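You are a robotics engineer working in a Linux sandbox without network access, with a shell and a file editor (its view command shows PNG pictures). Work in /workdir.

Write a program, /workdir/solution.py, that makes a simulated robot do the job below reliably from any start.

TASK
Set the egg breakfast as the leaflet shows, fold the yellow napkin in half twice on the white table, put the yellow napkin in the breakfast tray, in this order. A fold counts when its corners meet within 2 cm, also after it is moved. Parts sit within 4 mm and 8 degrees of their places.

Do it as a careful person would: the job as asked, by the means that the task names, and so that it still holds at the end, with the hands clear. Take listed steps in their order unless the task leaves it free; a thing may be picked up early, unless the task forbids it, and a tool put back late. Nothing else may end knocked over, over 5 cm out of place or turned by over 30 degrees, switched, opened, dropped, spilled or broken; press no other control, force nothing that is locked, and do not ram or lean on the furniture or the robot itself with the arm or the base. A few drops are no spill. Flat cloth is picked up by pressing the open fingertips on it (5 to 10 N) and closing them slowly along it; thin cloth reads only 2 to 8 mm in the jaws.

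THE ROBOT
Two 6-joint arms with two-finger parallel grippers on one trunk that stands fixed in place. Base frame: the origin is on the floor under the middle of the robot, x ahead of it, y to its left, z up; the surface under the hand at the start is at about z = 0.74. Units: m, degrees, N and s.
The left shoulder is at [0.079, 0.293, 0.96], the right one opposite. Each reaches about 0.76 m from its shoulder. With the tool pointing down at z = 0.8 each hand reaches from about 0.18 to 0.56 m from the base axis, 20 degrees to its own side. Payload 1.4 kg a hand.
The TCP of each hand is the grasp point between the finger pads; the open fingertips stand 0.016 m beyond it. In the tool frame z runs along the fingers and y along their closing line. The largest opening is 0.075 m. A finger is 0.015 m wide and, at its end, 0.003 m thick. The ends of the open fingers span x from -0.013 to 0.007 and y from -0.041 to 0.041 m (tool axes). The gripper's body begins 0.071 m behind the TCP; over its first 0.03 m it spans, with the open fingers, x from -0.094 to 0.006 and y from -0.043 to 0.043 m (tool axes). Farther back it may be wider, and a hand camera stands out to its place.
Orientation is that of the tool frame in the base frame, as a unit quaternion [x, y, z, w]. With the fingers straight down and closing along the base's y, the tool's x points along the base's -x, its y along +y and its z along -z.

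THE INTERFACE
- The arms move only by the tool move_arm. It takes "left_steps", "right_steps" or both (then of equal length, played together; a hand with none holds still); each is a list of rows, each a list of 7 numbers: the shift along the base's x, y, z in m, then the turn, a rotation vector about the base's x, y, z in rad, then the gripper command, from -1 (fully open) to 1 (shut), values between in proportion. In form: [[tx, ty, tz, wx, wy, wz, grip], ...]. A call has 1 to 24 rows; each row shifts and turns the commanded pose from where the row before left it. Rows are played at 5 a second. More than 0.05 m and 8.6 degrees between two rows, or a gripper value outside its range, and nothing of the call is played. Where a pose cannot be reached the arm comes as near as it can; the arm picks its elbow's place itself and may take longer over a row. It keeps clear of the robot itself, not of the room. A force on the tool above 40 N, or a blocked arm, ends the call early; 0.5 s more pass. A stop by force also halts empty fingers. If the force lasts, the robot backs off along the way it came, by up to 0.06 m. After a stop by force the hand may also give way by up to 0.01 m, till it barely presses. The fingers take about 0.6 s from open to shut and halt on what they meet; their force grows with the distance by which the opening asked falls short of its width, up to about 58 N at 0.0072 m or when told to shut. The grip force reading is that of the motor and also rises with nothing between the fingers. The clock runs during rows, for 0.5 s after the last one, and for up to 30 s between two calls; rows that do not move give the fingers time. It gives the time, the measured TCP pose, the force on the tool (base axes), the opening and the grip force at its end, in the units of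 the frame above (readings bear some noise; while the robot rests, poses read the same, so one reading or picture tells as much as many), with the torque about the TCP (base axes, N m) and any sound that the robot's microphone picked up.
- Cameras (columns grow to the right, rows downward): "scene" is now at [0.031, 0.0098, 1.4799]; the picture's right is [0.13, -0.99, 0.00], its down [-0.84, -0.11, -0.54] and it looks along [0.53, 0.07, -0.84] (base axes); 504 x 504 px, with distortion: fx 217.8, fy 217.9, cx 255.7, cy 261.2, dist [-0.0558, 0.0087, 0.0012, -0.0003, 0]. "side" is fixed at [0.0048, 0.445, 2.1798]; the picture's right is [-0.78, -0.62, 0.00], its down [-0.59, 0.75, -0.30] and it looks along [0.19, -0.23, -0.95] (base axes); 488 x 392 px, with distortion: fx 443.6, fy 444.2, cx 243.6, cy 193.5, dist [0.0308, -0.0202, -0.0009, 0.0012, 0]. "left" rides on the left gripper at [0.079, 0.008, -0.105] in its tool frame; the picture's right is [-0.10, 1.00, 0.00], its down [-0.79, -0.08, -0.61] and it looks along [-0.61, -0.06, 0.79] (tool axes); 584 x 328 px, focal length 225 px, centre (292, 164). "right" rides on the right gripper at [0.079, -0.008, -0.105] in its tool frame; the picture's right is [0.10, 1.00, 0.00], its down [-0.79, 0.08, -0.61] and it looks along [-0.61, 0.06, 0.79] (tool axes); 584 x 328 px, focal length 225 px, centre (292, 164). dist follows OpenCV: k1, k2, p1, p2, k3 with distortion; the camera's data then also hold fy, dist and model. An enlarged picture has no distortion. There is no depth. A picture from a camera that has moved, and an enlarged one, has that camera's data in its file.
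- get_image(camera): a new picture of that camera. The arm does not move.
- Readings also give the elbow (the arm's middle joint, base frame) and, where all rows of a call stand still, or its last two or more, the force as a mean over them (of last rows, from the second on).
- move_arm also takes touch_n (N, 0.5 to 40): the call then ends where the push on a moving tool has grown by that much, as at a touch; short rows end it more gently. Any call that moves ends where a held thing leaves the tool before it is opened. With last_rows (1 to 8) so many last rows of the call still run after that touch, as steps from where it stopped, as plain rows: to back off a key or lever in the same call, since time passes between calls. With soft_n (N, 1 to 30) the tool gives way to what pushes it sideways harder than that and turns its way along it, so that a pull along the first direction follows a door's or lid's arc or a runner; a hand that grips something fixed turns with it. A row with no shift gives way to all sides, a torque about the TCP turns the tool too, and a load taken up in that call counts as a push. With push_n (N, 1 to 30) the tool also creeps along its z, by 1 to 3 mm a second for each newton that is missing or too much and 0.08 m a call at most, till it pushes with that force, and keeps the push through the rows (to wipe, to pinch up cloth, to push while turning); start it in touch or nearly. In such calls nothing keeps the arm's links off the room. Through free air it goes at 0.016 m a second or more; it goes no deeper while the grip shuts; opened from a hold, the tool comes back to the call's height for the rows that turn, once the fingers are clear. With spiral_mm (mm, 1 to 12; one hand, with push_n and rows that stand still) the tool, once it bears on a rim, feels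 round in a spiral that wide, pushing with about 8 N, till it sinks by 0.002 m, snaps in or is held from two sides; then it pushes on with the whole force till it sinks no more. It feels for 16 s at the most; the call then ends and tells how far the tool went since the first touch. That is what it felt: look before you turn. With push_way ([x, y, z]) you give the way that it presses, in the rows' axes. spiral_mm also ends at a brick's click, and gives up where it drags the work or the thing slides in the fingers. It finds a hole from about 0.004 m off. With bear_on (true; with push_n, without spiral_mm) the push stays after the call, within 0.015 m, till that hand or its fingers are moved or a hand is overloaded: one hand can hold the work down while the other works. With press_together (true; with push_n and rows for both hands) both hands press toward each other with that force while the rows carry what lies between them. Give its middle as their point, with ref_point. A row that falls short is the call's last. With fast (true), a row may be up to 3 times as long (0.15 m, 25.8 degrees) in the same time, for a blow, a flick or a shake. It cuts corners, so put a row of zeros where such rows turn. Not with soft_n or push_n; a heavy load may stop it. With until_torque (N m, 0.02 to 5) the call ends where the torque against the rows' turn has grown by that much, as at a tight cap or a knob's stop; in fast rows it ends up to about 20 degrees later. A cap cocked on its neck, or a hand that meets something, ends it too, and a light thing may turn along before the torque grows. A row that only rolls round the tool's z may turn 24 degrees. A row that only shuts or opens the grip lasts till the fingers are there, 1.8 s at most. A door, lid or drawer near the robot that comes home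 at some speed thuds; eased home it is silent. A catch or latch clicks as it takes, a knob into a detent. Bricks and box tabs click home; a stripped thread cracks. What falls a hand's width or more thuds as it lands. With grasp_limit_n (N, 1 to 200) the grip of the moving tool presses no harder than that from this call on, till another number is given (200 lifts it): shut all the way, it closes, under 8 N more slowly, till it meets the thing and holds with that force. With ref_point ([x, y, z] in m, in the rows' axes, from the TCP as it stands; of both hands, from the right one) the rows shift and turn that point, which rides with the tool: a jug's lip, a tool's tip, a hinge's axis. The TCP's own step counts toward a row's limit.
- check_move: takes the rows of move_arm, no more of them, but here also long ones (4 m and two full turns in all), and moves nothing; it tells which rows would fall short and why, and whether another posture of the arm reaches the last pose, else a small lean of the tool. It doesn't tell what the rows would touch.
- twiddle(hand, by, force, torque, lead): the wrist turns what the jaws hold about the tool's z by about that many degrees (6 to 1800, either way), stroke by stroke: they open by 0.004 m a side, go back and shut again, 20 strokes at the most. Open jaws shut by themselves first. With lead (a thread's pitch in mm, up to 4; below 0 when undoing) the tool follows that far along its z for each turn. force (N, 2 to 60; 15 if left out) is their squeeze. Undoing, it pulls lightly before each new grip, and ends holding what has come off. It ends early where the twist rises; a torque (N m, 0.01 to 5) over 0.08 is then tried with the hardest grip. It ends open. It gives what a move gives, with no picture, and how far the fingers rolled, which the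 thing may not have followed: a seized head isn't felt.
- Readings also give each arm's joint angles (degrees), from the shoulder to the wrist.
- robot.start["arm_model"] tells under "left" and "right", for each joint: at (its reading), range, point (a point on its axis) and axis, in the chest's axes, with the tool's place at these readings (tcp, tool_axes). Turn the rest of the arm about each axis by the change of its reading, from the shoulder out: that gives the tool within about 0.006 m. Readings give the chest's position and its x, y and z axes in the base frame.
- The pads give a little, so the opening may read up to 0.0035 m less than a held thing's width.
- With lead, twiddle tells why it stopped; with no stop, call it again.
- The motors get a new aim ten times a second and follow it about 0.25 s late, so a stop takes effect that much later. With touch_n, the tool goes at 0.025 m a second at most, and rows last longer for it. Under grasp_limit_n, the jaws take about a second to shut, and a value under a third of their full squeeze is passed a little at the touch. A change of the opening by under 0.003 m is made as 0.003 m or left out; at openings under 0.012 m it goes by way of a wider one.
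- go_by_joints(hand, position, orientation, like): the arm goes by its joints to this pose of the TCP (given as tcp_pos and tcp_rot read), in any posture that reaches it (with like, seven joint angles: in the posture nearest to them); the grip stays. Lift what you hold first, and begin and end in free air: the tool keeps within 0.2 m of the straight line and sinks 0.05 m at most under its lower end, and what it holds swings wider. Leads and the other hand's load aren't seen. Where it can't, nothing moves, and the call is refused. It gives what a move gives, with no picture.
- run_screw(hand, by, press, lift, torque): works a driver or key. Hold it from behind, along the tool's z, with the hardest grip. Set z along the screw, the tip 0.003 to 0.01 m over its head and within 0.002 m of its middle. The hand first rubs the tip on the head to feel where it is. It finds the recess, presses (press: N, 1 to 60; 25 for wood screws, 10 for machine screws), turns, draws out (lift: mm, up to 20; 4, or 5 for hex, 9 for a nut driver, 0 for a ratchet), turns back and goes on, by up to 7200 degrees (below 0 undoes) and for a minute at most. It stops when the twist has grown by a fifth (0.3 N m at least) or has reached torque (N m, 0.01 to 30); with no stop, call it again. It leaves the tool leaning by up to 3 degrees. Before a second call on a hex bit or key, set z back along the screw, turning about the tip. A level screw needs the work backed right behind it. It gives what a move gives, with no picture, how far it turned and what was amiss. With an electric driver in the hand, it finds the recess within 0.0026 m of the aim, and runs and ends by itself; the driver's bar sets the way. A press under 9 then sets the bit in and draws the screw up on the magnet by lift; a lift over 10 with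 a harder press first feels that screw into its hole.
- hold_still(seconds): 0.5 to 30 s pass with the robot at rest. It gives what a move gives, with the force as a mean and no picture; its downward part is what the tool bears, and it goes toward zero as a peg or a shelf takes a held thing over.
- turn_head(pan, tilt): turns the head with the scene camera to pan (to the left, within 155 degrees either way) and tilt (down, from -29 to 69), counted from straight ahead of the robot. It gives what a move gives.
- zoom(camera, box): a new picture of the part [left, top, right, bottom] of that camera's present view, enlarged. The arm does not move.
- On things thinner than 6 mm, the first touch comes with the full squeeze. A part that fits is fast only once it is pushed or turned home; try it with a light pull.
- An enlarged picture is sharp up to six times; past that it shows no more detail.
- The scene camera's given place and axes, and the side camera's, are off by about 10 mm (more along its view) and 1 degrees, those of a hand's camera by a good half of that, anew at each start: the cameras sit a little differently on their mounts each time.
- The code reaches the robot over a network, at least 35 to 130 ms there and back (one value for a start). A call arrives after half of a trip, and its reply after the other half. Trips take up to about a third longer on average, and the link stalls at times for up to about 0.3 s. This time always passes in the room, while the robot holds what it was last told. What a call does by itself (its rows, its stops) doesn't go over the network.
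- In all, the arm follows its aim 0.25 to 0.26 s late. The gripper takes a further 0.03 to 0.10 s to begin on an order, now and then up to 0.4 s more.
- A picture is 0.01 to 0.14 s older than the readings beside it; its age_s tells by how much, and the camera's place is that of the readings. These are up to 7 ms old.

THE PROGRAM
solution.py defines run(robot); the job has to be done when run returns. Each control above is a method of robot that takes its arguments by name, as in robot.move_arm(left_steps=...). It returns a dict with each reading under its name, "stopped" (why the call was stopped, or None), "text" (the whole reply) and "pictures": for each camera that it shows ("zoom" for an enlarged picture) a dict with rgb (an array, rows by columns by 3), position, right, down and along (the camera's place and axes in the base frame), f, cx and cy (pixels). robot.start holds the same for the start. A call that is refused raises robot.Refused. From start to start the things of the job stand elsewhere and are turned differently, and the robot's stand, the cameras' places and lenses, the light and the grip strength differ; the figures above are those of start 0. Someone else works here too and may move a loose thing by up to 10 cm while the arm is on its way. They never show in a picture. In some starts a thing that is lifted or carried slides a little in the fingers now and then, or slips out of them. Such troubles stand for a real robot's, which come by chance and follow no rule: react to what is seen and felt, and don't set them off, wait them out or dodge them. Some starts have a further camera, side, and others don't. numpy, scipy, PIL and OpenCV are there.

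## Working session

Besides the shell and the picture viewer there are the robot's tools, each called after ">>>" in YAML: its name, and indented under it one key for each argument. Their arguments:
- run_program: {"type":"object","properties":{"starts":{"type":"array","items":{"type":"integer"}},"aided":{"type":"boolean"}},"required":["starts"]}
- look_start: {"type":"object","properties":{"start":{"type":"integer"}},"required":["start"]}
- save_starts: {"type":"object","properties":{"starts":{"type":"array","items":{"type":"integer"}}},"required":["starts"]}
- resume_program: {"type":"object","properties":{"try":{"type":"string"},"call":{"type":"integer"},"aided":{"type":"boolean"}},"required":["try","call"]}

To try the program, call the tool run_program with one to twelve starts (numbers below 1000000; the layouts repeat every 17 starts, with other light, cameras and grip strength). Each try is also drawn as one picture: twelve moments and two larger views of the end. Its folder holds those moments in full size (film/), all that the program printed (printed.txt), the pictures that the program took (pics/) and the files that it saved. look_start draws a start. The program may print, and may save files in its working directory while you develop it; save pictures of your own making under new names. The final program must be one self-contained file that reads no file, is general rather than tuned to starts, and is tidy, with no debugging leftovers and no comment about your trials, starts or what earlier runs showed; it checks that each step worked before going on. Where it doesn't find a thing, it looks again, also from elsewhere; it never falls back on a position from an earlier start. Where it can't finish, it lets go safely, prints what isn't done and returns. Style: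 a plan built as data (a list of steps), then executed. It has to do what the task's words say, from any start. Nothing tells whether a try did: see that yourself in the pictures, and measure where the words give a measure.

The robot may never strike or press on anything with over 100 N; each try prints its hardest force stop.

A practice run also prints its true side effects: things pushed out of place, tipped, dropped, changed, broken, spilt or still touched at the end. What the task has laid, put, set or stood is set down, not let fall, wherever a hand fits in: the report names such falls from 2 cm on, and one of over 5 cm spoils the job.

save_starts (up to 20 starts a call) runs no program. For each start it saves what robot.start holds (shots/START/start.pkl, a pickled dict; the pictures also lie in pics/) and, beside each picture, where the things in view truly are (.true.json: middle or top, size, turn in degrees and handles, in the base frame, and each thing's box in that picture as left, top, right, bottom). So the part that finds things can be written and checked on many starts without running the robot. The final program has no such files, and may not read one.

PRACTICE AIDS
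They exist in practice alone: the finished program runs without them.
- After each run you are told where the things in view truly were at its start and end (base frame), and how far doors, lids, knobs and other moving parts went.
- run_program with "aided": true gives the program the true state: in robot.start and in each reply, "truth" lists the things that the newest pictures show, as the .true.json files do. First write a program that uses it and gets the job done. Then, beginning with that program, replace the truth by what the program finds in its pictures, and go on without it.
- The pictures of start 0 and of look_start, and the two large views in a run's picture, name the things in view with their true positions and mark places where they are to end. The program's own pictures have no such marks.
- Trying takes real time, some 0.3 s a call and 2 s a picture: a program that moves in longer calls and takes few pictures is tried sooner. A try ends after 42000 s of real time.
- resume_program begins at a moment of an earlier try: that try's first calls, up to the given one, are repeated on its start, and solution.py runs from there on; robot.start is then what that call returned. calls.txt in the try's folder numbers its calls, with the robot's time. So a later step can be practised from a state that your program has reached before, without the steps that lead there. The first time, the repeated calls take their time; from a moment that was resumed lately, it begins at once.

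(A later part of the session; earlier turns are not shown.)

```bash
cd /workdir && cat src/p5*.py src/p7*.py src/p9a*.py src/dev.py src/e23.py
```

```text
# ---------------------------------------------------------------- calibration

class Belief:
    """A Kalman filter over the tray's pose and the errors of the cameras' mounts and of the arms."""
    SCENE, TRAY = slice(0, 6), slice(6, 9)
    JOINTS, MOUNT = {'left': slice(9, 24), 'right': slice(30, 45)}, {'left': slice(24, 30), 'right': slice(45, 51)}

    def __init__(self, body):
        self.body = body
        joints, sag = np.radians([0.6, 0.5, 0.6, 2.5, 1.6, 3]), np.radians([0.3, 0.3, 0.3])
        base, mount = np.r_[[12 * MM] * 3, [0.4 * DEG] * 3], np.r_[4 * MM, 4 * MM, 8 * MM, [0.45 * DEG] * 3]
        scene = np.r_[7 * MM, 7 * MM, 15 * MM, [0.8 * DEG] * 3]
        self.P = np.diag(np.r_[scene, np.zeros(3), np.tile(np.r_[joints, sag, base, mount], 2)] ** 2)
        self.x = np.zeros(len(self.P))
        for arm in body.arms:
            self.x[self.JOINTS[arm.side]][6:9] = np.radians([0.35, 0, 0.45])
            middle = pose([0.4, 0.3 * arm.sign, 0.85], pointing(0))
            self.pin(arm, arm.inverse(middle), lambda T: T[:3, 3] - middle[:3, 3], 2.5 * MM)

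    def pin(self, arm, q, miss, noise):
        """Learns that miss, a function of the tool's true pose at the motor angles q, is about zero."""
        def value(x):
            return np.atleast_1d(miss(arm.true(q, x[self.JOINTS[arm.side]])))

        H = np.array([value(self.x + step) - value(self.x) for step in 1e-5 * np.eye(len(self.x))]).T / 1e-5
        self.update(H, H @ self.P @ H.T + noise ** 2 * np.eye(len(H)), -value(self.x), 0)

    def update(self, H, before, change, after):
        """Takes in that the quantities H @ x, with a covariance `before`, have changed and now have another."""
        gain = self.P @ H.T @ np.linalg.inv(before)
        self.x += gain @ change
        self.P -= gain @ (before - after) @ gain.T
        for arm in self.body.arms:
            arm.errors = self.x[self.JOINTS[arm.side]].copy()

    @property
    def tray(self):
        return self.tray_at(self.x)

    def tray_at(self, x):
        east, north, turn = x[self.TRAY]
        return pose([east, north, TABLE], rot(turn * Z))

    def put_tray(self, T, shift=8 * MM, turn=3 * DEG):
        """Forgets where the tray was, and takes T as the new guess."""
        self.x[self.TRAY] = T[0, 3], T[1, 3], heading(T[:, 0])
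        self.P[self.TRAY], self.P[:, self.TRAY] = 0, 0
        self.P[self.TRAY, self.TRAY] = np.diag([shift, shift, turn]) ** 2

    def loosen_tray(self, by):
        """Allows for the tray having been nudged."""
        self.P[self.TRAY, self.TRAY] += np.diag([by, by, by / 0.2]) ** 2

    def mount(self, arm, x):
        return arm.mount @ nudge(x[self.MOUNT[arm.side]], np.zeros(3))

    def camera(self, arm, x):
        """The true pose of an arm's camera or, with no arm, of the scene camera."""
        if arm is None:
            return Picture.placed(self.body.lenses['scene']) @ nudge(x[self.SCENE], np.zeros(3))
        return arm.true(arm.q, x[self.JOINTS[arm.side]]) @ self.mount(arm, x)

    def look(self, arm=None, around=None):
        """A picture with its true pose: the whole view, or one enlarged to hold the points `around`."""
        name = arm.side if arm else 'scene'
        lens, camera = self.body.lenses[name], self.camera(arm, self.x)
        picture = self.body.picture(name, None if around is None else frame(lens, apply(inv(camera), around)))
        picture.pose = camera
        if arm:
            for hull in Fingers(arm.gap).hulls():
                picture.block(apply(arm.pose, hull), 3 * picture.f / lens['f'])
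        return picture

    def observe(self, camera, relative, slack, fitted, least):
        """Learns from a good fit of a shape whose pose in the camera's frame is relative(x)."""
        T = camera @ relative(self.x)
        steps = 1e-5 * np.eye(len(self.x))
        H = np.array([motion(camera @ relative(self.x + step) @ inv(T), T[:3, 3]) for step in steps]).T / 1e-5
        S = H @ self.P @ H.T + slack
        fit = fitted(T, S)
        if fit.support < least or fit.count < 20 or fit.strain > 60:
            return None
        self.update(H, S, fit.x, np.linalg.inv(fit.information / 4 + np.linalg.inv(S)))
        return fit

    def see_tray(self, arm, pictures, within, load=()):
        slack = spread(1.8 * MM, 0.3 * DEG) if arm else spread(0.6 * MM, 0.15 * DEG)
        return self.observe(pictures[0].pose, lambda x: inv(self.camera(arm, x)) @ self.tray_at(x), slack,
                            lambda T, doubt: Fit(Laden(load), pictures, T, doubt, within), 0.3)

    def see_fingers(self, arm, picture):
        """Learns from the fingers' outline how the hand's camera is mounted."""
        blocked, picture.blocked = picture.blocked, np.zeros_like(picture.blocked)
        ways = (picture.pose[:3, :3] * [1, 1, 2]).T
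        fit = self.observe(picture.pose, lambda x: inv(self.mount(arm, x)), spread(0.3 * MM, 0.1 * DEG),
                           lambda T, doubt: seek(picture, Fingers(arm.gap), T, doubt, T[:3, 3], 14 * MM, ways), 0.65)
        if fit:
            self.P[self.MOUNT[arm.side]] = self.P[:, self.MOUNT[arm.side]] = 0
        picture.pose, picture.blocked = self.camera(arm, self.x), blocked
        return fit


def frame(lens, points):
    """The box of a camera's picture, in its own proportions, that holds points of the camera's frame."""
    size = np.array(lens['rgb'].shape[1::-1], float)
    pixels = points[:, :2] / np.maximum(points[:, 2:], 0.02) * lens['f'] + [lens['cx'], lens['cy']]
    low, high = np.clip(pixels.min(0), 0, size), np.clip(pixels.max(0), 0, size)
    half = size * max(((high - low) / size).max(), 1 / 6) / 2
    middle = np.clip((low + high) / 2, half, size - half)
    return np.r_[middle - half, middle + half]

# ---------------------------------------------------------------- the work cell

SAFE = TABLE + 0.14


class Thing:
    """A shape at a pose."""

    def __init__(self, shape, T):
        self.shape, self.pose = shape, T

    @property
    def middle(self):
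        return apply(self.pose, self.shape.middle)

    @property
    def surface(self):
        return apply(self.pose, self.shape.surface)

    def distance(self, points):
        return self.shape.distance(apply(inv(self.pose), points))


class Cell:
    """The robot together with what it knows of itself and of the tray."""

    def __init__(self, robot):
        self.body = Body(robot)
        self.belief = Belief(self.body)
        self.backdrop, self.white = Thing(Backdrop(), None), None
        self.things = [self.backdrop]
        self.near, self.left = 0.0, 1.0

    def clearance(self, arm, T, opening, without=(), touching=False, loaded=True, litter=0.0):
        """How far an arm with its tool at T stays from the tray, the things, and the table with `litter` that high on it.

        With `loaded`, what the hand holds counts too.  With `touching`, the fingers may touch the table and the tray's floor.
        """
        centres, radii = arm.spheres(T, opening)
        if arm.load and loaded:
            points = apply(T, arm.load.surface[::2])
            centres, radii = np.vstack([points, centres]), np.r_[np.zeros(len(points)), radii]
        wall, floor = TRAY.distances(apply(inv(self.belief.tray), centres))
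        floor = np.minimum(floor, outside(centres, [self.near, -2, 0], [2, self.left, TABLE + litter]))
        if touching:
            floor[-2 * len(arm.FINGER):] = 1
        gaps = [wall, floor] + [thing.distance(centres) for thing in self.things
                                if thing.pose is not None and thing not in without]
        return float((np.min(gaps, axis=0) - radii).min())

    def apart(self, poses, opening=OPEN):
        """How far the arms stay from each other; one with no pose given stays where it is."""
        (a, ra), (b, rb) = (arm.spheres(poses[arm] if arm in poses else arm.target, opening) for arm in self.body.arms)
        return float((np.linalg.norm(a[:, None] - b, axis=2) - ra[:, None] - rb).min())

    def travel(self, targets, openings=None, speed=0.18):
        """Swings tools to their targets, as high as it takes to pass all else."""
        paths = {}
        for arm, T in targets.items():
            if arm.margin(T) < 0:
                raise Trouble(f'the {arm.side} arm cannot reach there')

            def room(P):
                return min(self.clearance(arm, P, OPEN), arm.guard(P), self.apart({arm: P}))

            wanted = min(30 * MM, room(arm.target) - MM, room(T) - MM)
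            options = [arm.sweep(T, speed, rise * DEG) for rise in (0, 6, 13, 22, 35)]
            paths[arm] = max(options, key=lambda path: min(wanted, *map(room, path)))
        return self.body.move(paths, openings and {arm: [opening] for arm, opening in openings.items()}, rest=1)

    def park(self, *arms):
        """Swings arms to the sides, out of the scene camera's view of the table."""
        rests = {arm: np.radians([72 * arm.sign, 14, 82, 80, 0, 0]) for arm in arms}
        away = {arm: arm.forward(q) for arm, q in rests.items() if np.abs(arm.q - q).max() > 10 * DEG}
        if away:
            self.travel(away, speed=0.22)

    def find_tray(self):
        """Finds the tray anywhere on the table, with the head turned if need be."""
        belief = self.belief
        for pan in (None, 0, -25, 25):
            if pan is not None:
                self.body.turn_head(pan, 57)
            whole = belief.look(None, box(0.22, 0.72, -0.6, 0.45))
            self.white, guess = whole.white(), tray_guess(whole)
            if guess is None:
                continue
            picture = self.tray_picture(guess)
            guess = Fit(TRAY, [picture], guess, spread(10 * MM, np.array([0.5, 0.5, 4]) * DEG), 12 * MM).pose
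            both = [Fit(TRAY, [picture], guess @ pose(rotation=rot(turn * Z)), spread(2 * MM, DEG), 3 * MM)
                    for turn in (0, np.pi)]
            belief.put_tray(max(both, key=lambda fit: fit.support).pose, 20 * MM)
            if belief.see_tray(None, [picture], 8 * MM):
                self.backdrop.pose = pose(belief.tray[:3, 3] + (TRAY.HALF[1] + 5 * MM) * X)
                return
        raise Trouble('the breakfast tray is not to be seen')

    def tray_picture(self, T):
        return self.belief.look(None, apply(T, box(-0.145, 0.145, -0.2, 0.2, 0, 0.02)))

    def tray_view(self, arm, turn, tilt, lean, distance):
        """A reachable pose, clear of the table, from which the hand's camera has the tray in view."""
        centre = self.belief.tray[:3, 3]
        outward = unit((centre - arm.base) * [1, 1, 0])
        R = pointing(heading(outward) + turn * DEG, tilt * DEG, lean * DEG)
        position = centre - R @ (arm.mount[:3, 3] + distance * unit([-0.35, 0, 1]))
        position[2] = max(position[2], SAFE)
        for back in np.arange(0, 0.4, 0.02):
            T = pose(position - back * outward, R)
            if arm.margin(T) > 4 * DEG:
                return T
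        return None

    def calibrate(self, arm, views):
        body, belief, good = self.body, self.belief, 0
        for view in views:
            T = self.tray_view(arm, *view)
            if T is None:
                continue
            self.travel({arm: T})
            picture = belief.look(arm)
            belief.see_fingers(arm, picture)
            fit = belief.see_tray(arm, [picture], 40 * MM if good == 0 else 15 * MM)
            good += fit is not None
        return good

# ---------------------------------------------------------------- seeing the napkin and the table's edges

def is_yellow(tint):
    return tint[..., 1] - tint[..., 2] - 2 * np.maximum(redness(tint), 0) > 0.38


class Outline:
    """The napkin's silhouette in a picture, laid on the level plane at some height over the table."""

    def __init__(self, picture, white, height=MM):
        mask = (is_yellow(picture.channels - white) & (picture.blocked == 0)).astype(np.uint8)
        mask = cv2.morphologyEx(mask, cv2.MORPH_OPEN, np.ones((2, 2)))
        mask = cv2.morphologyEx(mask, cv2.MORPH_CLOSE, np.ones((9, 9)))
        contours = sorted(cv2.findContours(mask, cv2.RETR_EXTERNAL, cv2.CHAIN_APPROX_NONE)[0], key=cv2.contourArea)
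        contours = [contour[:, 0] for contour in contours if cv2.contourArea(contour) > 0.1 * cv2.contourArea(contours[-1]) + 50]
        if not contours:
            raise Trouble('the napkin is not to be seen')
        self.picture, self.pixels = picture, np.vstack(contours) - 0.5
        self.points = picture.onto(self.pixels, TABLE + height)
        self.open = picture.shows(self.pixels[:, None] + 4 * np.array([[1, 0], [0, 1], [-1, 0], [0, -1]]), 0).all(1)

    def around(self, point, reach):
        return np.linalg.norm(self.points[:, :2] - point[:2], axis=1) < reach

    def tip(self, near, way, reach):
        """The index of the point that juts out farthest in a direction, within reach of where it is expected."""
        score = np.where(self.around(near, reach), self.points @ way, -np.inf)
        index = score.argmax()
        rivals = self.around(self.points[index], 10 * MM)
        if score[index] == -np.inf or not self.open[index] or (self.points[rivals] @ way).max() > score[index]:
            raise Trouble("the napkin's corner is not to be seen")
        return index

    def corner(self, near, ways, reach=0.04):
        """The corner that bounds all layers in two directions."""
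        tip = self.points[self.tip(near, sum(ways), reach)]
        offsets = self.points[self.around(tip, 14 * MM)] - tip
        return tip + sum((offsets @ way).max() * way for way in ways)

    def square(self, yaw=0.0):
        """The corners of a rectangular outline, anticlockwise from the one on the far right when facing about yaw."""
        (x, y), _, angle = cv2.minAreaRect(self.points[:, :2].astype(np.float32))
        yaw += wrap(4 * (angle * DEG - yaw)) / 4
        ways = [level(yaw + k * np.pi / 2) for k in range(-1, 4)]
        return np.array([self.corner(np.array([x, y]), pair, 1.0) for pair in zip(ways, ways[1:])])


def table_edge(picture, white, start, way, along, length):
    """How far along `way` the white table ends, looking from the line that runs `along` from a point on it."""
    steps = np.arange(-0.02, length, 0.5 * MM)
    points = lattice(start + np.linspace(0, 1, 80)[:, None] * along, steps[:, None] * way)
    pixels = picture.project(points).reshape(80, -1, 2)
    tint = cv2.GaussianBlur(sample(picture.channels, pixels) - white, (0, 0), 2)
    drop = (tint[:, :-8, 0] - tint[:, 8:, 0]) * picture.shows(pixels[:, 8:]) * (tint[:, :-8, 1] < 0.3) * (tint[:, 8:, 1] < 0.4)
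    return float(start @ way + steps[4 + np.clip(drop, -0.4, 0.4).mean(0).argmax()])

# ---- development only
import pickle, time, traceback, base64, zlib
np.set_printoptions(precision=2,suppress=True,linewidth=220,legacy='1.25')
def strip(r):
    return {a:(b if a!='pictures' else {c:{x:y for x,y in d.items() if x!='rgb'} for c,d in b.items()}) for a,b in r.items() if a!='text'}
class Recorder:
    def __init__(s,robot):
        s.robot=robot; s.start=robot.start; s.Refused=robot.Refused; s.log=[('start',{},strip(robot.start))]; s.truth={}; s.lines=[]; s.t=0; s.t0=time.time(); s.note(robot.start)
    def note(s,r):
        s.t=r.get('t',s.t)
        if 'truth' in r:
            s.seen=r['truth']
            for n in {t['name'] for t in r['truth']}: s.truth[n]=[t for t in r['truth'] if t['name']==n]
    def __getattr__(s,name):
        def call(**k):
            r=getattr(s.robot,name)(**k); s.log.append((name,k,dict(strip(r),text=r.get('text','')[:3000]))); s.note(r)
            odd=[l for l in r.get('text','').split('\n') if l.strip() and not l.startswith(('t:','left_','right_','chest','head','truth','picture','zoom','scene','stops so far')) and 'joints allow' not in l]
            if odd and name not in ('zoom','get_image'): s.say('!!',name,' | '.join(odd)[:160])
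            return r
        return call
    def say(s,*a): s.lines.append(f'[{len(s.log)-1} t={s.t:.0f} r={time.time()-s.t0:.0f}] '+' '.join(map(str,a)))
def recorded(fn):
    def run(robot):
        rec=Recorder(robot)
        try: fn(rec)
        except Exception: print(traceback.format_exc()[-1500:])
        finally: pickle.dump(rec.log,open('log.pkl','wb')); pickle.dump(rec.__dict__.get('data'),open('data.pkl','wb')); open('log.txt','w').write('\n'.join(rec.lines)+'\n')
    return run
def mm(v): return np.round(np.asarray(v)*1000,1)
def true_pose(t): return pose([t['centre'][0],t['centre'][1],TABLE],rot(t['yaw']*DEG*Z))
SIG={0: [0.46, -0.02], 1: [0.444, -0.028], 2: [0.522, -0.155], 3: [0.502, -0.083], 4: [0.393, -0.063], 5: [0.479, -0.115], 6: [0.467, -0.162], 7: [0.455, -0.119], 8: [0.491, -0.028], 9: [0.526, -0.123], 10: [0.525, -0.217], 11: [0.406, -0.057], 12: [0.461, -0.113], 13: [0.41, -0.108], 14: [0.477, -0.071], 15: [0.404, -0.137], 16: [0.495, -0.242]}
def layout(robot):
    c=np.array(robot.truth['breakfast tray'][0]['centre'][:2]); return min(SIG,key=lambda i:norm(c-SIG[i]))
VIEWS=[(0,10,0,.42),(35,10,-15,.38),(-30,25,10,.34)]
@recorded
def run(robot):
    c=Cell(robot); L,R=c.body.arms; S=Setter(c,job()); spy(robot,c,S); b=c.belief; robot.cap=36*60
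    c.park(L,R); c.find_tray(); T=true_pose(robot.truth['breakfast tray'][0]); robot.say('tray',mm(motion(b.tray@inv(T),T[:3,3])))
    S.survey()
    robot.say('calib',c.calibrate(R,VIEWS),'tray',mm(motion(b.tray@inv(T),T[:3,3])))
    S.survey()
    try:
        for part in S.parts:
            try: S.set(part)
            except Trouble as e: robot.say('FAILED',e)
        S.review()
    except KeyboardInterrupt: pass
    robot.say('END',[in_seat(robot,p)[:2] for p in S.parts])
```

```bash
cd /workdir && cat src/p8*.py
```

```text
# ---------------------------------------------------------------- setting the parts

class Part(Thing):
    """A thing to be set, with the grip force that it bears and its seat.

    It is `placed` while it rests in the seat, and `sits` if it does so properly.  `home` is a flat spot that it has left.
    """

    def __init__(self, name, shape, squeeze, seat):
        super().__init__(shape, None)
        self.name, self.squeeze, self.seat = name, squeeze, seat
        self.doubt, self.home, self.placed, self.sits, self.mistakes = None, None, False, False, []


class Route:
    """The way into a seat.

    The soft arm cannot hit a snug ring or a slot, so the part's low edge is dipped in and drawn against the wall.
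    Each stage has its number of rows, the part's lean towards that wall (degrees), how far the part stays back from it
    and above the seat (mm), the pull towards the wall and the push down (N).  Each try has its shift towards the wall,
    and the height above the seat at which the part counts as in (mm).
    """

    def __init__(self, stages, tries):
        self.stages, self.tries = stages, np.array(tries) * MM


RING = Route([(0, 8, 6, 13, 0, 0), (4, 8, 6, 2, 0, 0), (3, 8, 0, 2, 0, 0.5), (2, 8, 0, 2, 1.8, 0.5), (6, 0, 0, 0, 1.8, 0.5),
              (2, 0, 0, 0, 1, 1.5)], [(0, 2.6), (-2.5, 3.1), (2.5, 3.6), (-1, 4.1)])
BOWL = Route([(0, 0, 0, 11, 0, 0), (5, 0, 0, 0, 0, 0), (2, 0, 0, 0, 0, 2)], [(0, 3.5), (0, 6), (0, 8)])
SLOT = Route([(0, 0, 3, 14, 0, 0), (5, 0, 3, 2, 0, 0), (4, 0, -2, 1, 0.8, 0.2), (2, 0, -2, 1, 1.4, 0.5), (2, 0, 0, 0, 0.8, 1.2)],
             [(0, 3.4), (2.5, 3.6), (-2.5, 3.9), (1, 4.2)])


class Seat:
    """A place in the tray's frame, which covers a part up to the height `hidden`, and the route into it."""

    def __init__(self, T, route, hidden=-1.0):
        self.pose, self.route, self.hidden = T, route, hidden


def hover(T):
    """The pose from which the hand looks at a thing, and goes straight to its grip at T."""
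    return shifted(T, 25 * MM * Z - 35 * MM * T[:3, 2])


def tilts_by(angles, ways=6):
    """Rotation vectors that tip a thing by some angles to all sides, and the one that doesn't."""
    return np.array([0 * X] + [angle * DEG * level(2 * np.pi * k / ways) for angle in angles for k in range(ways)])


def apparent(shift, ray):
    """The length of a shift, with its part along a camera's ray counting less, as that is seen less well."""
    return norm(shift - 0.6 * (shift @ unit(ray)) * unit(ray))


class Setter:
    """Finds the parts, and sets them in the tray with the right hand."""

    def __init__(self, cell, parts):
        self.cell, self.body, self.belief, self.arm = cell, cell.body, cell.belief, cell.body.right
        self.parts, self.views = parts, []
        self.origin = self.anchor = None
        cell.things += parts

    # ---- seeing from afar

    def veiled(self, picture, part=None):
        """The picture without what covers a part or, with no part, without the parts that don't sit in the tray."""
        picture = picture.copy()
        for other in self.parts:
            if other.pose is not None and other is not part:
                if not other.sits if part is None else (norm(other.middle - picture.eye) < norm(part.middle - picture.eye) and
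                                                        norm(other.middle[:2] - part.middle[:2]) > 0.015):
                    picture.block(other.surface, 1.5 * MM * picture.scale(other.middle))
        return picture

    def see_tray(self, arm, pictures, within):
        """Learns from pictures of the tray and of what sits in it, and corrects their poses by it."""
        load = [(Sunk(part.shape, part.seat.hidden), part.seat.pose) for part in self.parts if part.sits]
        fit = self.belief.see_tray(arm, [self.veiled(picture) for picture in pictures], within, load)
        if fit:
            for picture in pictures:
                picture.pose = self.belief.tray @ inv(fit.pose) @ picture.pose
            for part in self.parts:
                part.pose = self.belief.tray @ part.seat.pose if part.sits else part.pose
        return fit

    def overview(self):
        """The head's picture of the tray, with the arms out of the way."""
        self.withdraw()
        self.cell.park(*self.body.arms)
        self.belief.loosen_tray(3 * MM)
        for _ in range(2):
            picture = self.cell.tray_picture(self.belief.tray)
            if self.see_tray(None, [picture], 12 * MM):
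                return picture
            self.cell.find_tray()
        raise Trouble('the tray is not where it was')

    def survey(self):
        """Finds the tray and the loose parts anew, and looks farther afield for those not found."""
        tray, self.views = self.overview(), []
        for part in self.parts:
            part.pose, part.placed = part.pose if part.sits else None, part.sits
        for pictures in self.outlooks(tray):
            self.views += pictures
            if self.search(pictures):
                break

    def outlooks(self, tray):
        """Sets of pictures: the tray and the place to its right, the rest of the table, then views from the hand."""
        x, y = self.belief.tray[:2, 3]
        yield [tray, self.belief.look(None, box(x - 0.19, x + 0.2, y - 0.53, y - 0.11, TABLE, TABLE + 0.05))]
        yield [self.belief.look(None, box(0.2, 0.75, y + side, y + side + 0.45)) for side in (-0.85, -0.3, 0.08)]
        for turn in (-25, 0, 30):
            R = pointing(turn * DEG, 35 * DEG)
            self.cell.travel({self.arm: pose(self.arm.base * [1, 1, 0] + 0.42 * level(turn * DEG) + (SAFE + 0.06) * Z, R)})
            yield [self.belief.look(self.arm)]

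    def view_of(self, part):
        """The picture from afar that shows a part best."""
        return max(self.views, key=lambda p: p.shows(p.project(part.surface)).mean() ** 4 * p.scale(part.middle))

    def search(self, pictures):
        """Looks all over the pictures for the parts that are lost, clearest first.  Tells whether all are found."""
        lost, finds = [part for part in self.parts if part.pose is None], []
        nearest = self.belief.tray[0, 3] - TRAY.HALF[1] - 0.06
        for picture in pictures:
            white = self.cell.white if picture is self.views[0] else picture.white()
            for shape in {part.shape for part in lost}:
                alike = [part for part in lost if part.shape is shape]
                fits = [appraise(picture, white, shape, self.belief.tray @ part.seat.pose, spread(3 * MM, 8 * DEG)) for part in alike]
                for fit in fits + scan(picture, white, shape, nearest):
                    middle = apply(fit.pose, shape.middle)
                    mistakes = sum(norm(middle - place) < 0.025 for part in alike for place in part.mistakes)
                    finds.append((fit.score * 0.7 ** mistakes, middle, fit.pose, alike))
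        for score, middle, T, alike in sorted(finds, key=first, reverse=True):
            part = next((part for part in alike if part.pose is None), None)
            if part and score > 0.28 and all(other.pose is None or other.distance(middle) > 4 * MM for other in self.parts):
                part.pose, part.doubt = T, None
        return all(part.pose is not None for part in lost)

    # ---- seeing from the hand

    def close_up(self, points, margin):
        """An enlarged picture from the hand that holds the points with a margin."""
        return self.belief.look(self.arm, lattice(points[::5], box(*[-margin, margin] * 3)))

    def inspect(self, part):
        """Finds a part that was seen from afar again, in the stance that both cameras bear out."""
        picture = self.veiled(self.close_up(part.surface, 22 * MM), part)
        scene, shape, middle = self.view_of(part), part.shape, part.middle
        guesses = [part.pose] + [held_at(middle, T[:3, :3], shape.middle) for T in shape.stances() if shape is not SPOON]
        afar = [Fit(shape, [scene], T, resting_doubt(shape, T, 5 * MM), 4 * MM, middle) for T in guesses]
        afar = afar[:2] + sorted(afar[2:], key=lambda fit: -fit.support)[:4 if isinstance(shape, Egg) else 2]
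        wide = spread(np.array([8, 8, 5]) * MM, 0.5 * DEG)
        near = [seek(picture, shape, fit.pose, fit.covariance + wide, middle, 26 * MM) for fit in afar]
        scores = [0.5 * a.support + b.support - (a.strain + b.strain) / 300 + 0.06 * upright(b.pose) for a, b in zip(afar, near)]
        fit = near[int(np.argmax(scores))]
        if fit.support < 0.35 or fit.count < 25:
            part.mistakes.append(middle)
            raise Trouble(f'the {part.name} is not where it was seen')
        part.pose, part.doubt = fit.pose, fit.covariance

    def follow(self, part):
        """Fits a resting part anew, after the hand has moved."""
        shape = Sunk(part.shape, part.seat.hidden) if part.placed else part.shape
        picture = self.veiled(self.close_up(part.surface, 14 * MM), part)
        across = unit(np.cross(part.middle - picture.eye, Z))
        ways = across, unit(np.cross(across, part.middle - picture.eye))
        fit = likelier(lambda reach: seek(picture, shape, part.pose, part.doubt + spread(reach / 2, 0.4 * DEG),
                                          part.middle, reach, ways), 5 * MM, 16 * MM)
        if fit.support < 0.3:
            raise Trouble(f'the {part.name} is not where it should be')
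        part.pose, part.doubt = fit.pose, fit.covariance

    def seat_view(self, part):
        """A close-up of a part and its seat's surroundings, and the correction that the tray gives to its pose."""
        floor = box(-0.022, 0.022, -0.022, 0.022) + self.site(part) * [1, 1, 0]
        whole, picture = self.belief.look(self.arm), self.close_up(np.vstack([part.surface, floor.repeat(5, 0)]), 12 * MM)
        before = picture.pose
        for within in (10 * MM, 30 * MM):
            if self.see_tray(self.arm, [whole, picture], within):
                return self.veiled(picture, part), picture.pose @ inv(before)
            self.belief.loosen_tray(5 * MM)
        raise Trouble('the tray is not where it was')

    def sight(self, part):
        """Sees how the part lies in the fingers, where it may have slid, and where that puts it over the tray."""
        arm, shape = self.arm, part.shape
        if not self.holds(part):
            raise Trouble(f'the {part.name} has slipped out')
        tool, part.pose = arm.pose, arm.pose @ arm.load.pose
        picture, correction = self.seat_view(part)
        tool = correction @ tool
        pad, axis = apply(tool, 9 * MM * Z), tool[:3, 1]
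        across = unit(np.cross(axis, pad - picture.eye))
        frame = np.c_[across, axis, np.cross(across, axis)]

        def fitted(slid):
            doubt = spread(np.array([1.5, 0.6, 1]) * MM, 0.6 * DEG, frame)
            if not slid:
                return Fit(shape, [picture], tool @ self.anchor, doubt, 4 * MM, pad)
            swing = 0 if isinstance(shape, Egg) else 7 * DEG
            doubt = doubt + spread(np.array([3, 0, 1.5]) * MM, [DEG, swing, DEG], frame) + spread(shape.width / 6 * Z, 0)
            turns = np.unique(np.arange(-2, 3) * 1.7 * swing)[:, None] * axis
            return seek(picture, shape, tool @ self.anchor, doubt, pad, 0.4 * shape.width + 2 * MM, frame.T[::2], turns)

        fit = likelier(fitted, False, True)
        if fit.support < 0.2:
            raise Trouble(f'the {part.name} does not show in the fingers')
        arm.load.pose, part.pose = inv(tool) @ fit.pose, fit.pose
        if norm(fit.x * [1, 1, 1, 0.04, 0.04, 0.04]) > 3.5 * MM:
            self.anchor = arm.load.pose

    def check(self, part):
        """Sees how a part has come to rest in its seat: from the hand and, unless a ring holds it, from the head."""
        part.pose, part.placed = self.belief.tray @ part.seat.pose, True
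        pictures, tray = [self.seat_view(part)[0]], self.belief.tray
        if part.seat.route is not RING:
            pictures.append(self.veiled(self.overview(), part))
            pictures[0].pose = self.belief.tray @ inv(tray) @ pictures[0].pose
        part.sits = self.judge(part, pictures) < (0.72 if part.seat.route is BOWL else 0.88)

    def judge(self, part, pictures):
        """Fits a part in its seat, and tells how much of the leeway of 4 mm and 8 degrees it clearly takes up."""
        shape, seat, T = part.shape, part.seat, self.belief.tray @ part.seat.pose
        doubt, pivot, turns = spread(np.array([2.5, 2.5, 2]) * MM, np.array([8, 2, 3]) * DEG, T), shape.middle, tilts_by([])
        if seat.route is BOWL:
            doubt, pivot, turns = spread(0.6 * MM, 15 * DEG), shape.BALL, tilts_by([11, 23, 36])
        elif seat.route is RING:
            doubt, pivot, turns = spread(2 * MM, 8 * DEG), 0 * X, tilts_by([11, 25])
        seen, pivot = Sunk(shape, seat.hidden), apply(T, pivot)

        def fitted(askew):
            starts = [seek(picture, seen, T, doubt, pivot, 3 * np.sqrt(doubt[0, 0]), turns=turns).x
                      for picture in pictures] if askew else [np.zeros(6)]
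            return max((Fit(seen, pictures, T, doubt, 2.5 * MM, pivot, x) for x in starts), key=lambda fit: fit.support)

        fit = likelier(fitted, False, True)
        if fit.support < 0.22:
            raise Trouble(f'the {part.name} has not stayed where it was put')
        part.pose, part.doubt = fit.pose, fit.covariance
        shift = max(apparent(part.middle - apply(T, shape.middle), part.middle - picture.eye) for picture in pictures)
        tilt = norm(between(part.pose[:3, shape.AXIS], T[:3, shape.AXIS]))
        return max(shift / (4 * MM), tilt / (8 * DEG)) - max(0, 0.7 - fit.support)

    def holds(self, part):
        return -5 * MM < self.arm.gap - part.shape.width < 3 * MM

    # ---- planning

    def site(self, part):
        return (self.belief.tray @ part.seat.pose)[:3, 3]

    def opening(self, part):
        return part.shape.width + 14 * MM

    def wall(self, part, place):
        """The way to the wall that guides a part: a ring's near side, or the slot's side towards the tray's bed."""
        return -self.belief.tray[:3, 1] if part.seat.route is SLOT else unit((self.arm.base - place) * [1, 1, 0])

    def staged(self, part, place, stage):
        """The motion that takes a part from a place to a stage of its route there, and the force at that stage."""
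        _, lean, back, height, pull, push = stage
        way = self.wall(part, place)
        x = np.r_[(height * Z - back * way) * MM, lean * DEG * np.cross(Z, way)]
        return nudge(x, place + 0.4 * part.shape.width * way), pull * way - push * Z

    def rating(self, part, U, place, seating, bound=np.inf):
        """The cost of the tool's pose U for a part at a place, where it may be about to be seated."""
        arm = self.arm
        if U[2, 2] > -0.3 or arm.margin(U) < 1.5 * DEG:
            return np.inf
        poses = [U, hover(U)] + ([self.staged(part, place, part.seat.route.stages[1])[0] @ U] if seating else [])
        margin, q = min(map(arm.margin, poses + [shifted(U, 0.03 * Z)])), arm.inverse(U)
        cost = (max(0, 12 * DEG - margin) / (4 * DEG)) ** 2 + (max(0, 22 * MM - arm.slack(U)) / (5 * MM)) ** 2
        cost += (q[4] / (40 * DEG)) ** 2 + (q[5] / (70 * DEG)) ** 2
        if margin < 1.5 * DEG or cost > bound:
            return np.inf
        cups = [other for other in self.parts if other.shape is CUP and other.sits and norm(other.middle[:2] - place[:2]) < 0.022]
        centres, radii = arm.spheres(U, part.shape.width)
        room = min([self.cell.clearance(arm, P, self.opening(part), [part] + cups, part.shape is SPOON, loaded=False)
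                    for P in poses + [blend(U, poses[1], 0.3)]] + [arm.guard(P) - 5 * MM for P in poses] +
                   [3 * (cup.distance(centres) - radii).min() for cup in cups])
        return cost + (max(0, 9 * MM - room) / (2.5 * MM)) ** 2 + 20 * max(0, -room / MM) if room > -4 * MM else np.inf

    def reach(self, part, hold, turns, seating):
        """The cost and the best pose of the tool that has this hold on a part in one of some poses."""
        best = np.inf, None
        for T, cost in turns:
            if cost < best[0]:
                cost += self.rating(part, T @ hold, T[:3, 3], seating, best[0] - cost)
                best = min(best, (cost, T @ hold), key=first)
        return best

    def seatings(self, part):
        return part.shape.turns(self.belief.tray @ part.seat.pose, part.seat.route is not RING)

    def ways(self, part, turns, seating=False, only=None):
        """For each hold, what reach gives, with the hold's own cost shared between picking and placing."""
        ways = []
        for k, (hold, own) in enumerate(part.shape.holds()):
            cost, U = self.reach(part, hold, turns, seating) if only is None or only[k][1] is not None else (np.inf, None)
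            ways.append((cost + own / 2, U, seating))
        return ways

    def stops(self, part):
        """Poses in which a part can be left for a while on a free, flat spot: upright ones first."""
        base, shape = self.arm.base, part.shape
        bed = lattice([-0.045 * X, 0.045 * X], [-0.04 * Y, 0.04 * Y]) + TRAY.BED
        spots = [spot for spot in [*apply(self.belief.tray, bed), *(other.home for other in self.parts if other.home is not None)]
                 if all(other is part or other.pose is None or other.distance(spot + 0.02 * Z) > 0.04 for other in self.parts)]
        spots = sorted(spots, key=lambda spot: abs(norm((spot - base)[:2]) - 0.35))[:3]
        standing = [pose(spot) for spot in spots if shape in (CUP, SALT, PEPPER)]
        return standing + [shifted(shape.lying(heading(spot - base) + turn * DEG), spot) for turn in (0, -50, 50, -95, 95) for spot in spots]

    def plan(self, part, direct):
        """The tool's poses for picking and placing a part, and whether that is in its seat.

        A part that can't be brought to its seat in one grip is first put down elsewhere, turned a better way.
        """
        def cheapest(picks, ends):
            return min(((a[0] + b[0], a[1]) + b[1:] for a, b in zip(picks, ends)), key=first)

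        picks, ends = self.ways(part, part.shape.turns(part.pose, False)), direct
        for stop in self.stops(part):
            if cheapest(picks, ends)[0] < 45:
                break
            later = 15 + cheapest(self.ways(part, part.shape.turns(stop, False), only=ends), ends)[0]
            if later < cheapest(picks, ends)[0]:
                places = self.ways(part, part.shape.turns(stop, True))
                ends = [min(end, (cost + later, U, False), key=first) for end, (cost, U, _) in zip(ends, places)]
        if cheapest(picks, ends)[0] == np.inf:
            raise Trouble(f'there is no way to grip the {part.name}')
        return cheapest(picks, ends)[1:]

    # ---- doing

    def pick(self, part):
        """Takes a part, and returns the tool's pose for placing it and whether that is in its seat."""
        arm, body, direct = self.arm, self.body, self.ways(part, self.seatings(part), True)
        grip, *end = self.plan(part, direct)
        for k in range(3):
            above = hover(grip)
            if norm(arm.target[:3, 3] - above[:3, 3]) > 0.025 or norm(rotvec(above @ inv(arm.target))) > 25 * DEG:
                self.withdraw()
                self.cell.travel({arm: self.raised(above, 0.03)}, {arm: self.opening(part)})
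                body.move({arm: arm.line(above, 0.09)}, rest=1)
            elif k:
                break
            (self.inspect if part.doubt is None else self.follow)(part)
            grip, *end = self.plan(part, direct)
        spot = apply(inv(grip) @ part.pose, part.shape.waist)
        path = arm.line(hover(grip), 0.08) + arm.line(blend(grip, hover(grip), 0.2), 0.07, hover(grip))
        body.move({arm: path}, {arm: [self.opening(part)]}, rest=1)
        for k in range(4):
            self.follow(part)
            grip = held_at(apply(part.pose, part.shape.waist), self.square(part, grip), spot)
            if k == 3 or norm(grip[:3, 3] - arm.pose[:3, 3]) < (1.8 + 0.6 * k) * MM:
                break
            body.adjust(arm, grip, free=part.shape is not SPOON)
        held, self.origin = inv(arm.pose) @ part.pose, (arm.pose, part.surface[:, 2].min())
        body.grip(arm, 0, 2, grasp_limit_n=part.squeeze)
        if not self.holds(part):
            raise Trouble(f'the {part.name} is not in the fingers')
        self.anchor = shifted(held, -apply(held, part.shape.waist)[1] * Y)
        if part.home is None and part.seat.route is RING and upright(part.pose):
            part.home = part.pose[:3, 3]
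        arm.load, part.placed = Thing(part.shape, self.anchor), False
        return end

    def square(self, part, T):
        """The tool's rotation, corrected so that the closing line lies across the part's axis."""
        axis = part.pose[:3, part.shape.AXIS]
        return rot(between(T[:3, 1], unit(T[:3, 1] - (T[:3, 1] @ axis) * axis))) @ T[:3, :3]

    def raised(self, T, by):
        """A pose that much higher, drawn back as far as it takes to stay in reach."""
        back = unit((self.arm.base - T[:3, 3]) * [1, 1, 0])
        options = [shifted(T, by * Z + step * back) for step in np.arange(0, 0.05, 0.01)]
        return next((U for U in options if self.arm.margin(U) > 2 * DEG), T)

    def withdraw(self):
        """Lifts the hand clear of the things if it is down among them."""
        arm = self.arm
        if arm.target[2, 3] < SAFE - 0.03:
            self.body.move({arm: arm.line(self.raised(arm.target, SAFE - 0.02 - arm.target[2, 3]), 0.1)})

    def carry(self, part, T):
        """Carries the part to the tool pose T, no higher than it takes to pass all else."""
        arm, routes = self.arm, []
        for height in (0.05, 0.07, 0.09, 0.11, 0.13):
            lifts = [max(TABLE + height - apply(U, arm.load.surface)[:, 2].min(), least)
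                     for U, least in ((arm.target, 0.025), (T, 0.008))]
            start, end = self.raised(arm.target, lifts[0]), self.raised(T, lifts[1])
            swing = [self.raised(U, max(0, min(start[2, 3], end[2, 3]) - U[2, 3])) for U in arm.sweep(end, 0.14, start=start)]
            room = min(min(self.cell.clearance(arm, U, part.shape.width, [part], litter=0.012), arm.guard(U) + 12 * MM) for U in swing)
            routes.append((room, arm.line(start, 0.07) + swing + arm.line(T, 0.08, end)))
            if room > 24 * MM:
                break
        self.body.move({arm: max(routes, key=first)[1]}, rest=1)

    def seated(self, part, aim):
        """The tool's pose that takes the part from where it was just seen to an aim."""
        shift, turn = part.shape.miss(part.pose, self.belief.tray @ aim)
        return nudge(np.r_[shift, turn], apply(part.pose, part.shape.waist * (part.shape is SPOON))) @ self.arm.pose

    def bring(self, part, T):
        """Carries the part over its seat, where the tool is to have the pose T, and returns the part's aim."""
        goal, _ = min(self.seatings(part), key=lambda way: norm(part.shape.miss(T @ self.arm.load.pose, way[0])[1]) / DEG + way[1] / 10)
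        aim = inv(self.belief.tray) @ goal
        self.carry(part, shifted(self.staged(part, self.site(part), part.seat.route.stages[0])[0] @ T, 11 * MM * Z))
        self.sight(part)
        return aim

    def insert(self, part, aim, bias):
        """Lines the part up while the hand's camera watches it and the seat, then takes it along the seat's route.

        The route is shifted towards the guiding wall by the bias.  Returns how far the part has stayed above the aim.
        """
        arm, stages, site = self.arm, part.seat.route.stages, self.site(part)
        start, _ = self.staged(part, site, stages[0])
        for k in range(4):
            self.body.adjust(arm, start @ self.seated(part, aim))
            self.sight(part)
            miss = motion(start @ self.seated(part, aim) @ inv(arm.pose), part.pose[:3, 3])
            if norm(miss[:3] * [1, 1, 0.5]) < (3 + 0.5 * k) * MM and norm(miss[3:]) < 3 * DEG:
                break
        home, path, pushes = shifted(self.seated(part, aim), bias * self.wall(part, site)), [arm.pose], [np.zeros(3)]
        for stage in stages[1:]:
            (offset, push), shares = self.staged(part, self.site(part), stage), np.arange(1, stage[0] + 1) / stage[0]
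            path += [blend(path[-1], offset @ home, share) for share in shares]
            pushes += [pushes[-1] + share * (push - pushes[-1]) for share in shares]
        arm.goal, seen = arm.q, inv(arm.pose) @ part.pose
        self.body.move({arm: path[1:]}, pushes=pushes[1:], free=False)
        self.belief.loosen_tray(1.5 * MM)
        return -part.shape.miss(arm.pose @ seen, self.belief.tray @ aim)[0][2]

    def place(self, part, T):
        """Puts the part in its seat, lets go and looks at the result."""
        arm, aim = self.arm, self.bring(part, T)
        if self.rating(part, self.seated(part, aim), self.site(part), True) == np.inf:
            _, T = self.reach(part, inv(arm.load.pose), self.seatings(part), True)
            if T is None:
                raise Trouble(f'the {part.name} lies badly in the fingers')
            aim = self.bring(part, T)
        for bias, height in part.seat.route.tries:
            if self.insert(part, aim, bias) < height:
                self.let_go()
                return self.check(part)
            self.body.adjust(arm, shifted(arm.pose, 20 * MM * Z), free=False)
            self.sight(part)
        raise Trouble(f'the {part.name} does not go into its place')

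    def lay(self, part, T):
        """Puts the part down on a flat spot, with the tool at T."""
        self.carry(part, shifted(T, 12 * MM * Z))
        self.body.adjust(self.arm, T, speed=0.02, free=False)
        self.let_go()
        part.pose = None

    def let_go(self):
        """Eases off the arm, opens the fingers and draws back."""
        arm = self.arm
        arm.goal, arm.way = arm.q, np.zeros(6)
        self.body.move({arm: [arm.pose] * 4}, {arm: np.linspace(arm.gap, arm.gap + 11 * MM, 5)[[0, 1, 2, 4]]}, free=False)
        arm.load, arm.goal = None, arm.q
        up = shifted(arm.pose, 0.012 * Z)
        away = hover(arm.pose) if arm.margin(hover(arm.pose)) > 0 else self.raised(up, 0.02)
        self.body.move({arm: arm.line(up, 0.04) + arm.line(away, 0.07, up)}, rest=1, free=False)

    def give_up(self, part):
        """Frees the hand after a trouble: what it still holds is put back where it was taken."""
        with suppress(Trouble):
            if self.arm.load and self.holds(part):
                T, floor = self.origin
                self.lay(part, shifted(T, (floor - apply(T, self.arm.load.surface)[:, 2].min()) * Z))
        if self.arm.opening == 0:
            self.let_go()
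        part.pose, part.placed, part.sits = None, False, False

    def attempt(self, part):
        """Brings a part one grip nearer to its seat."""
        if part.pose is None:
            self.survey()
        if part.pose is None:
            raise Trouble(f'the {part.name} is not to be seen')
        T, seating = self.pick(part)
        (self.place if seating else self.lay)(part, T)

    def set(self, part):
        """Brings a part into its seat, whatever way it lies."""
        for _ in range(9):
            try:
                self.attempt(part)
            except Trouble:
                self.give_up(part)
            if part.sits:
                return
        raise Trouble(f'the {part.name} is not in its place')

    def review(self):
        """Looks from the head whether the parts still sit; the eggs stand for their cups."""
        picture = self.overview()
        for part in self.parts:
            if part.sits and part.shape is not CUP:
                try:
                    part.sits = self.judge(part, [self.veiled(picture, part)]) < 1
                except Trouble:
                    self.give_up(part)
```

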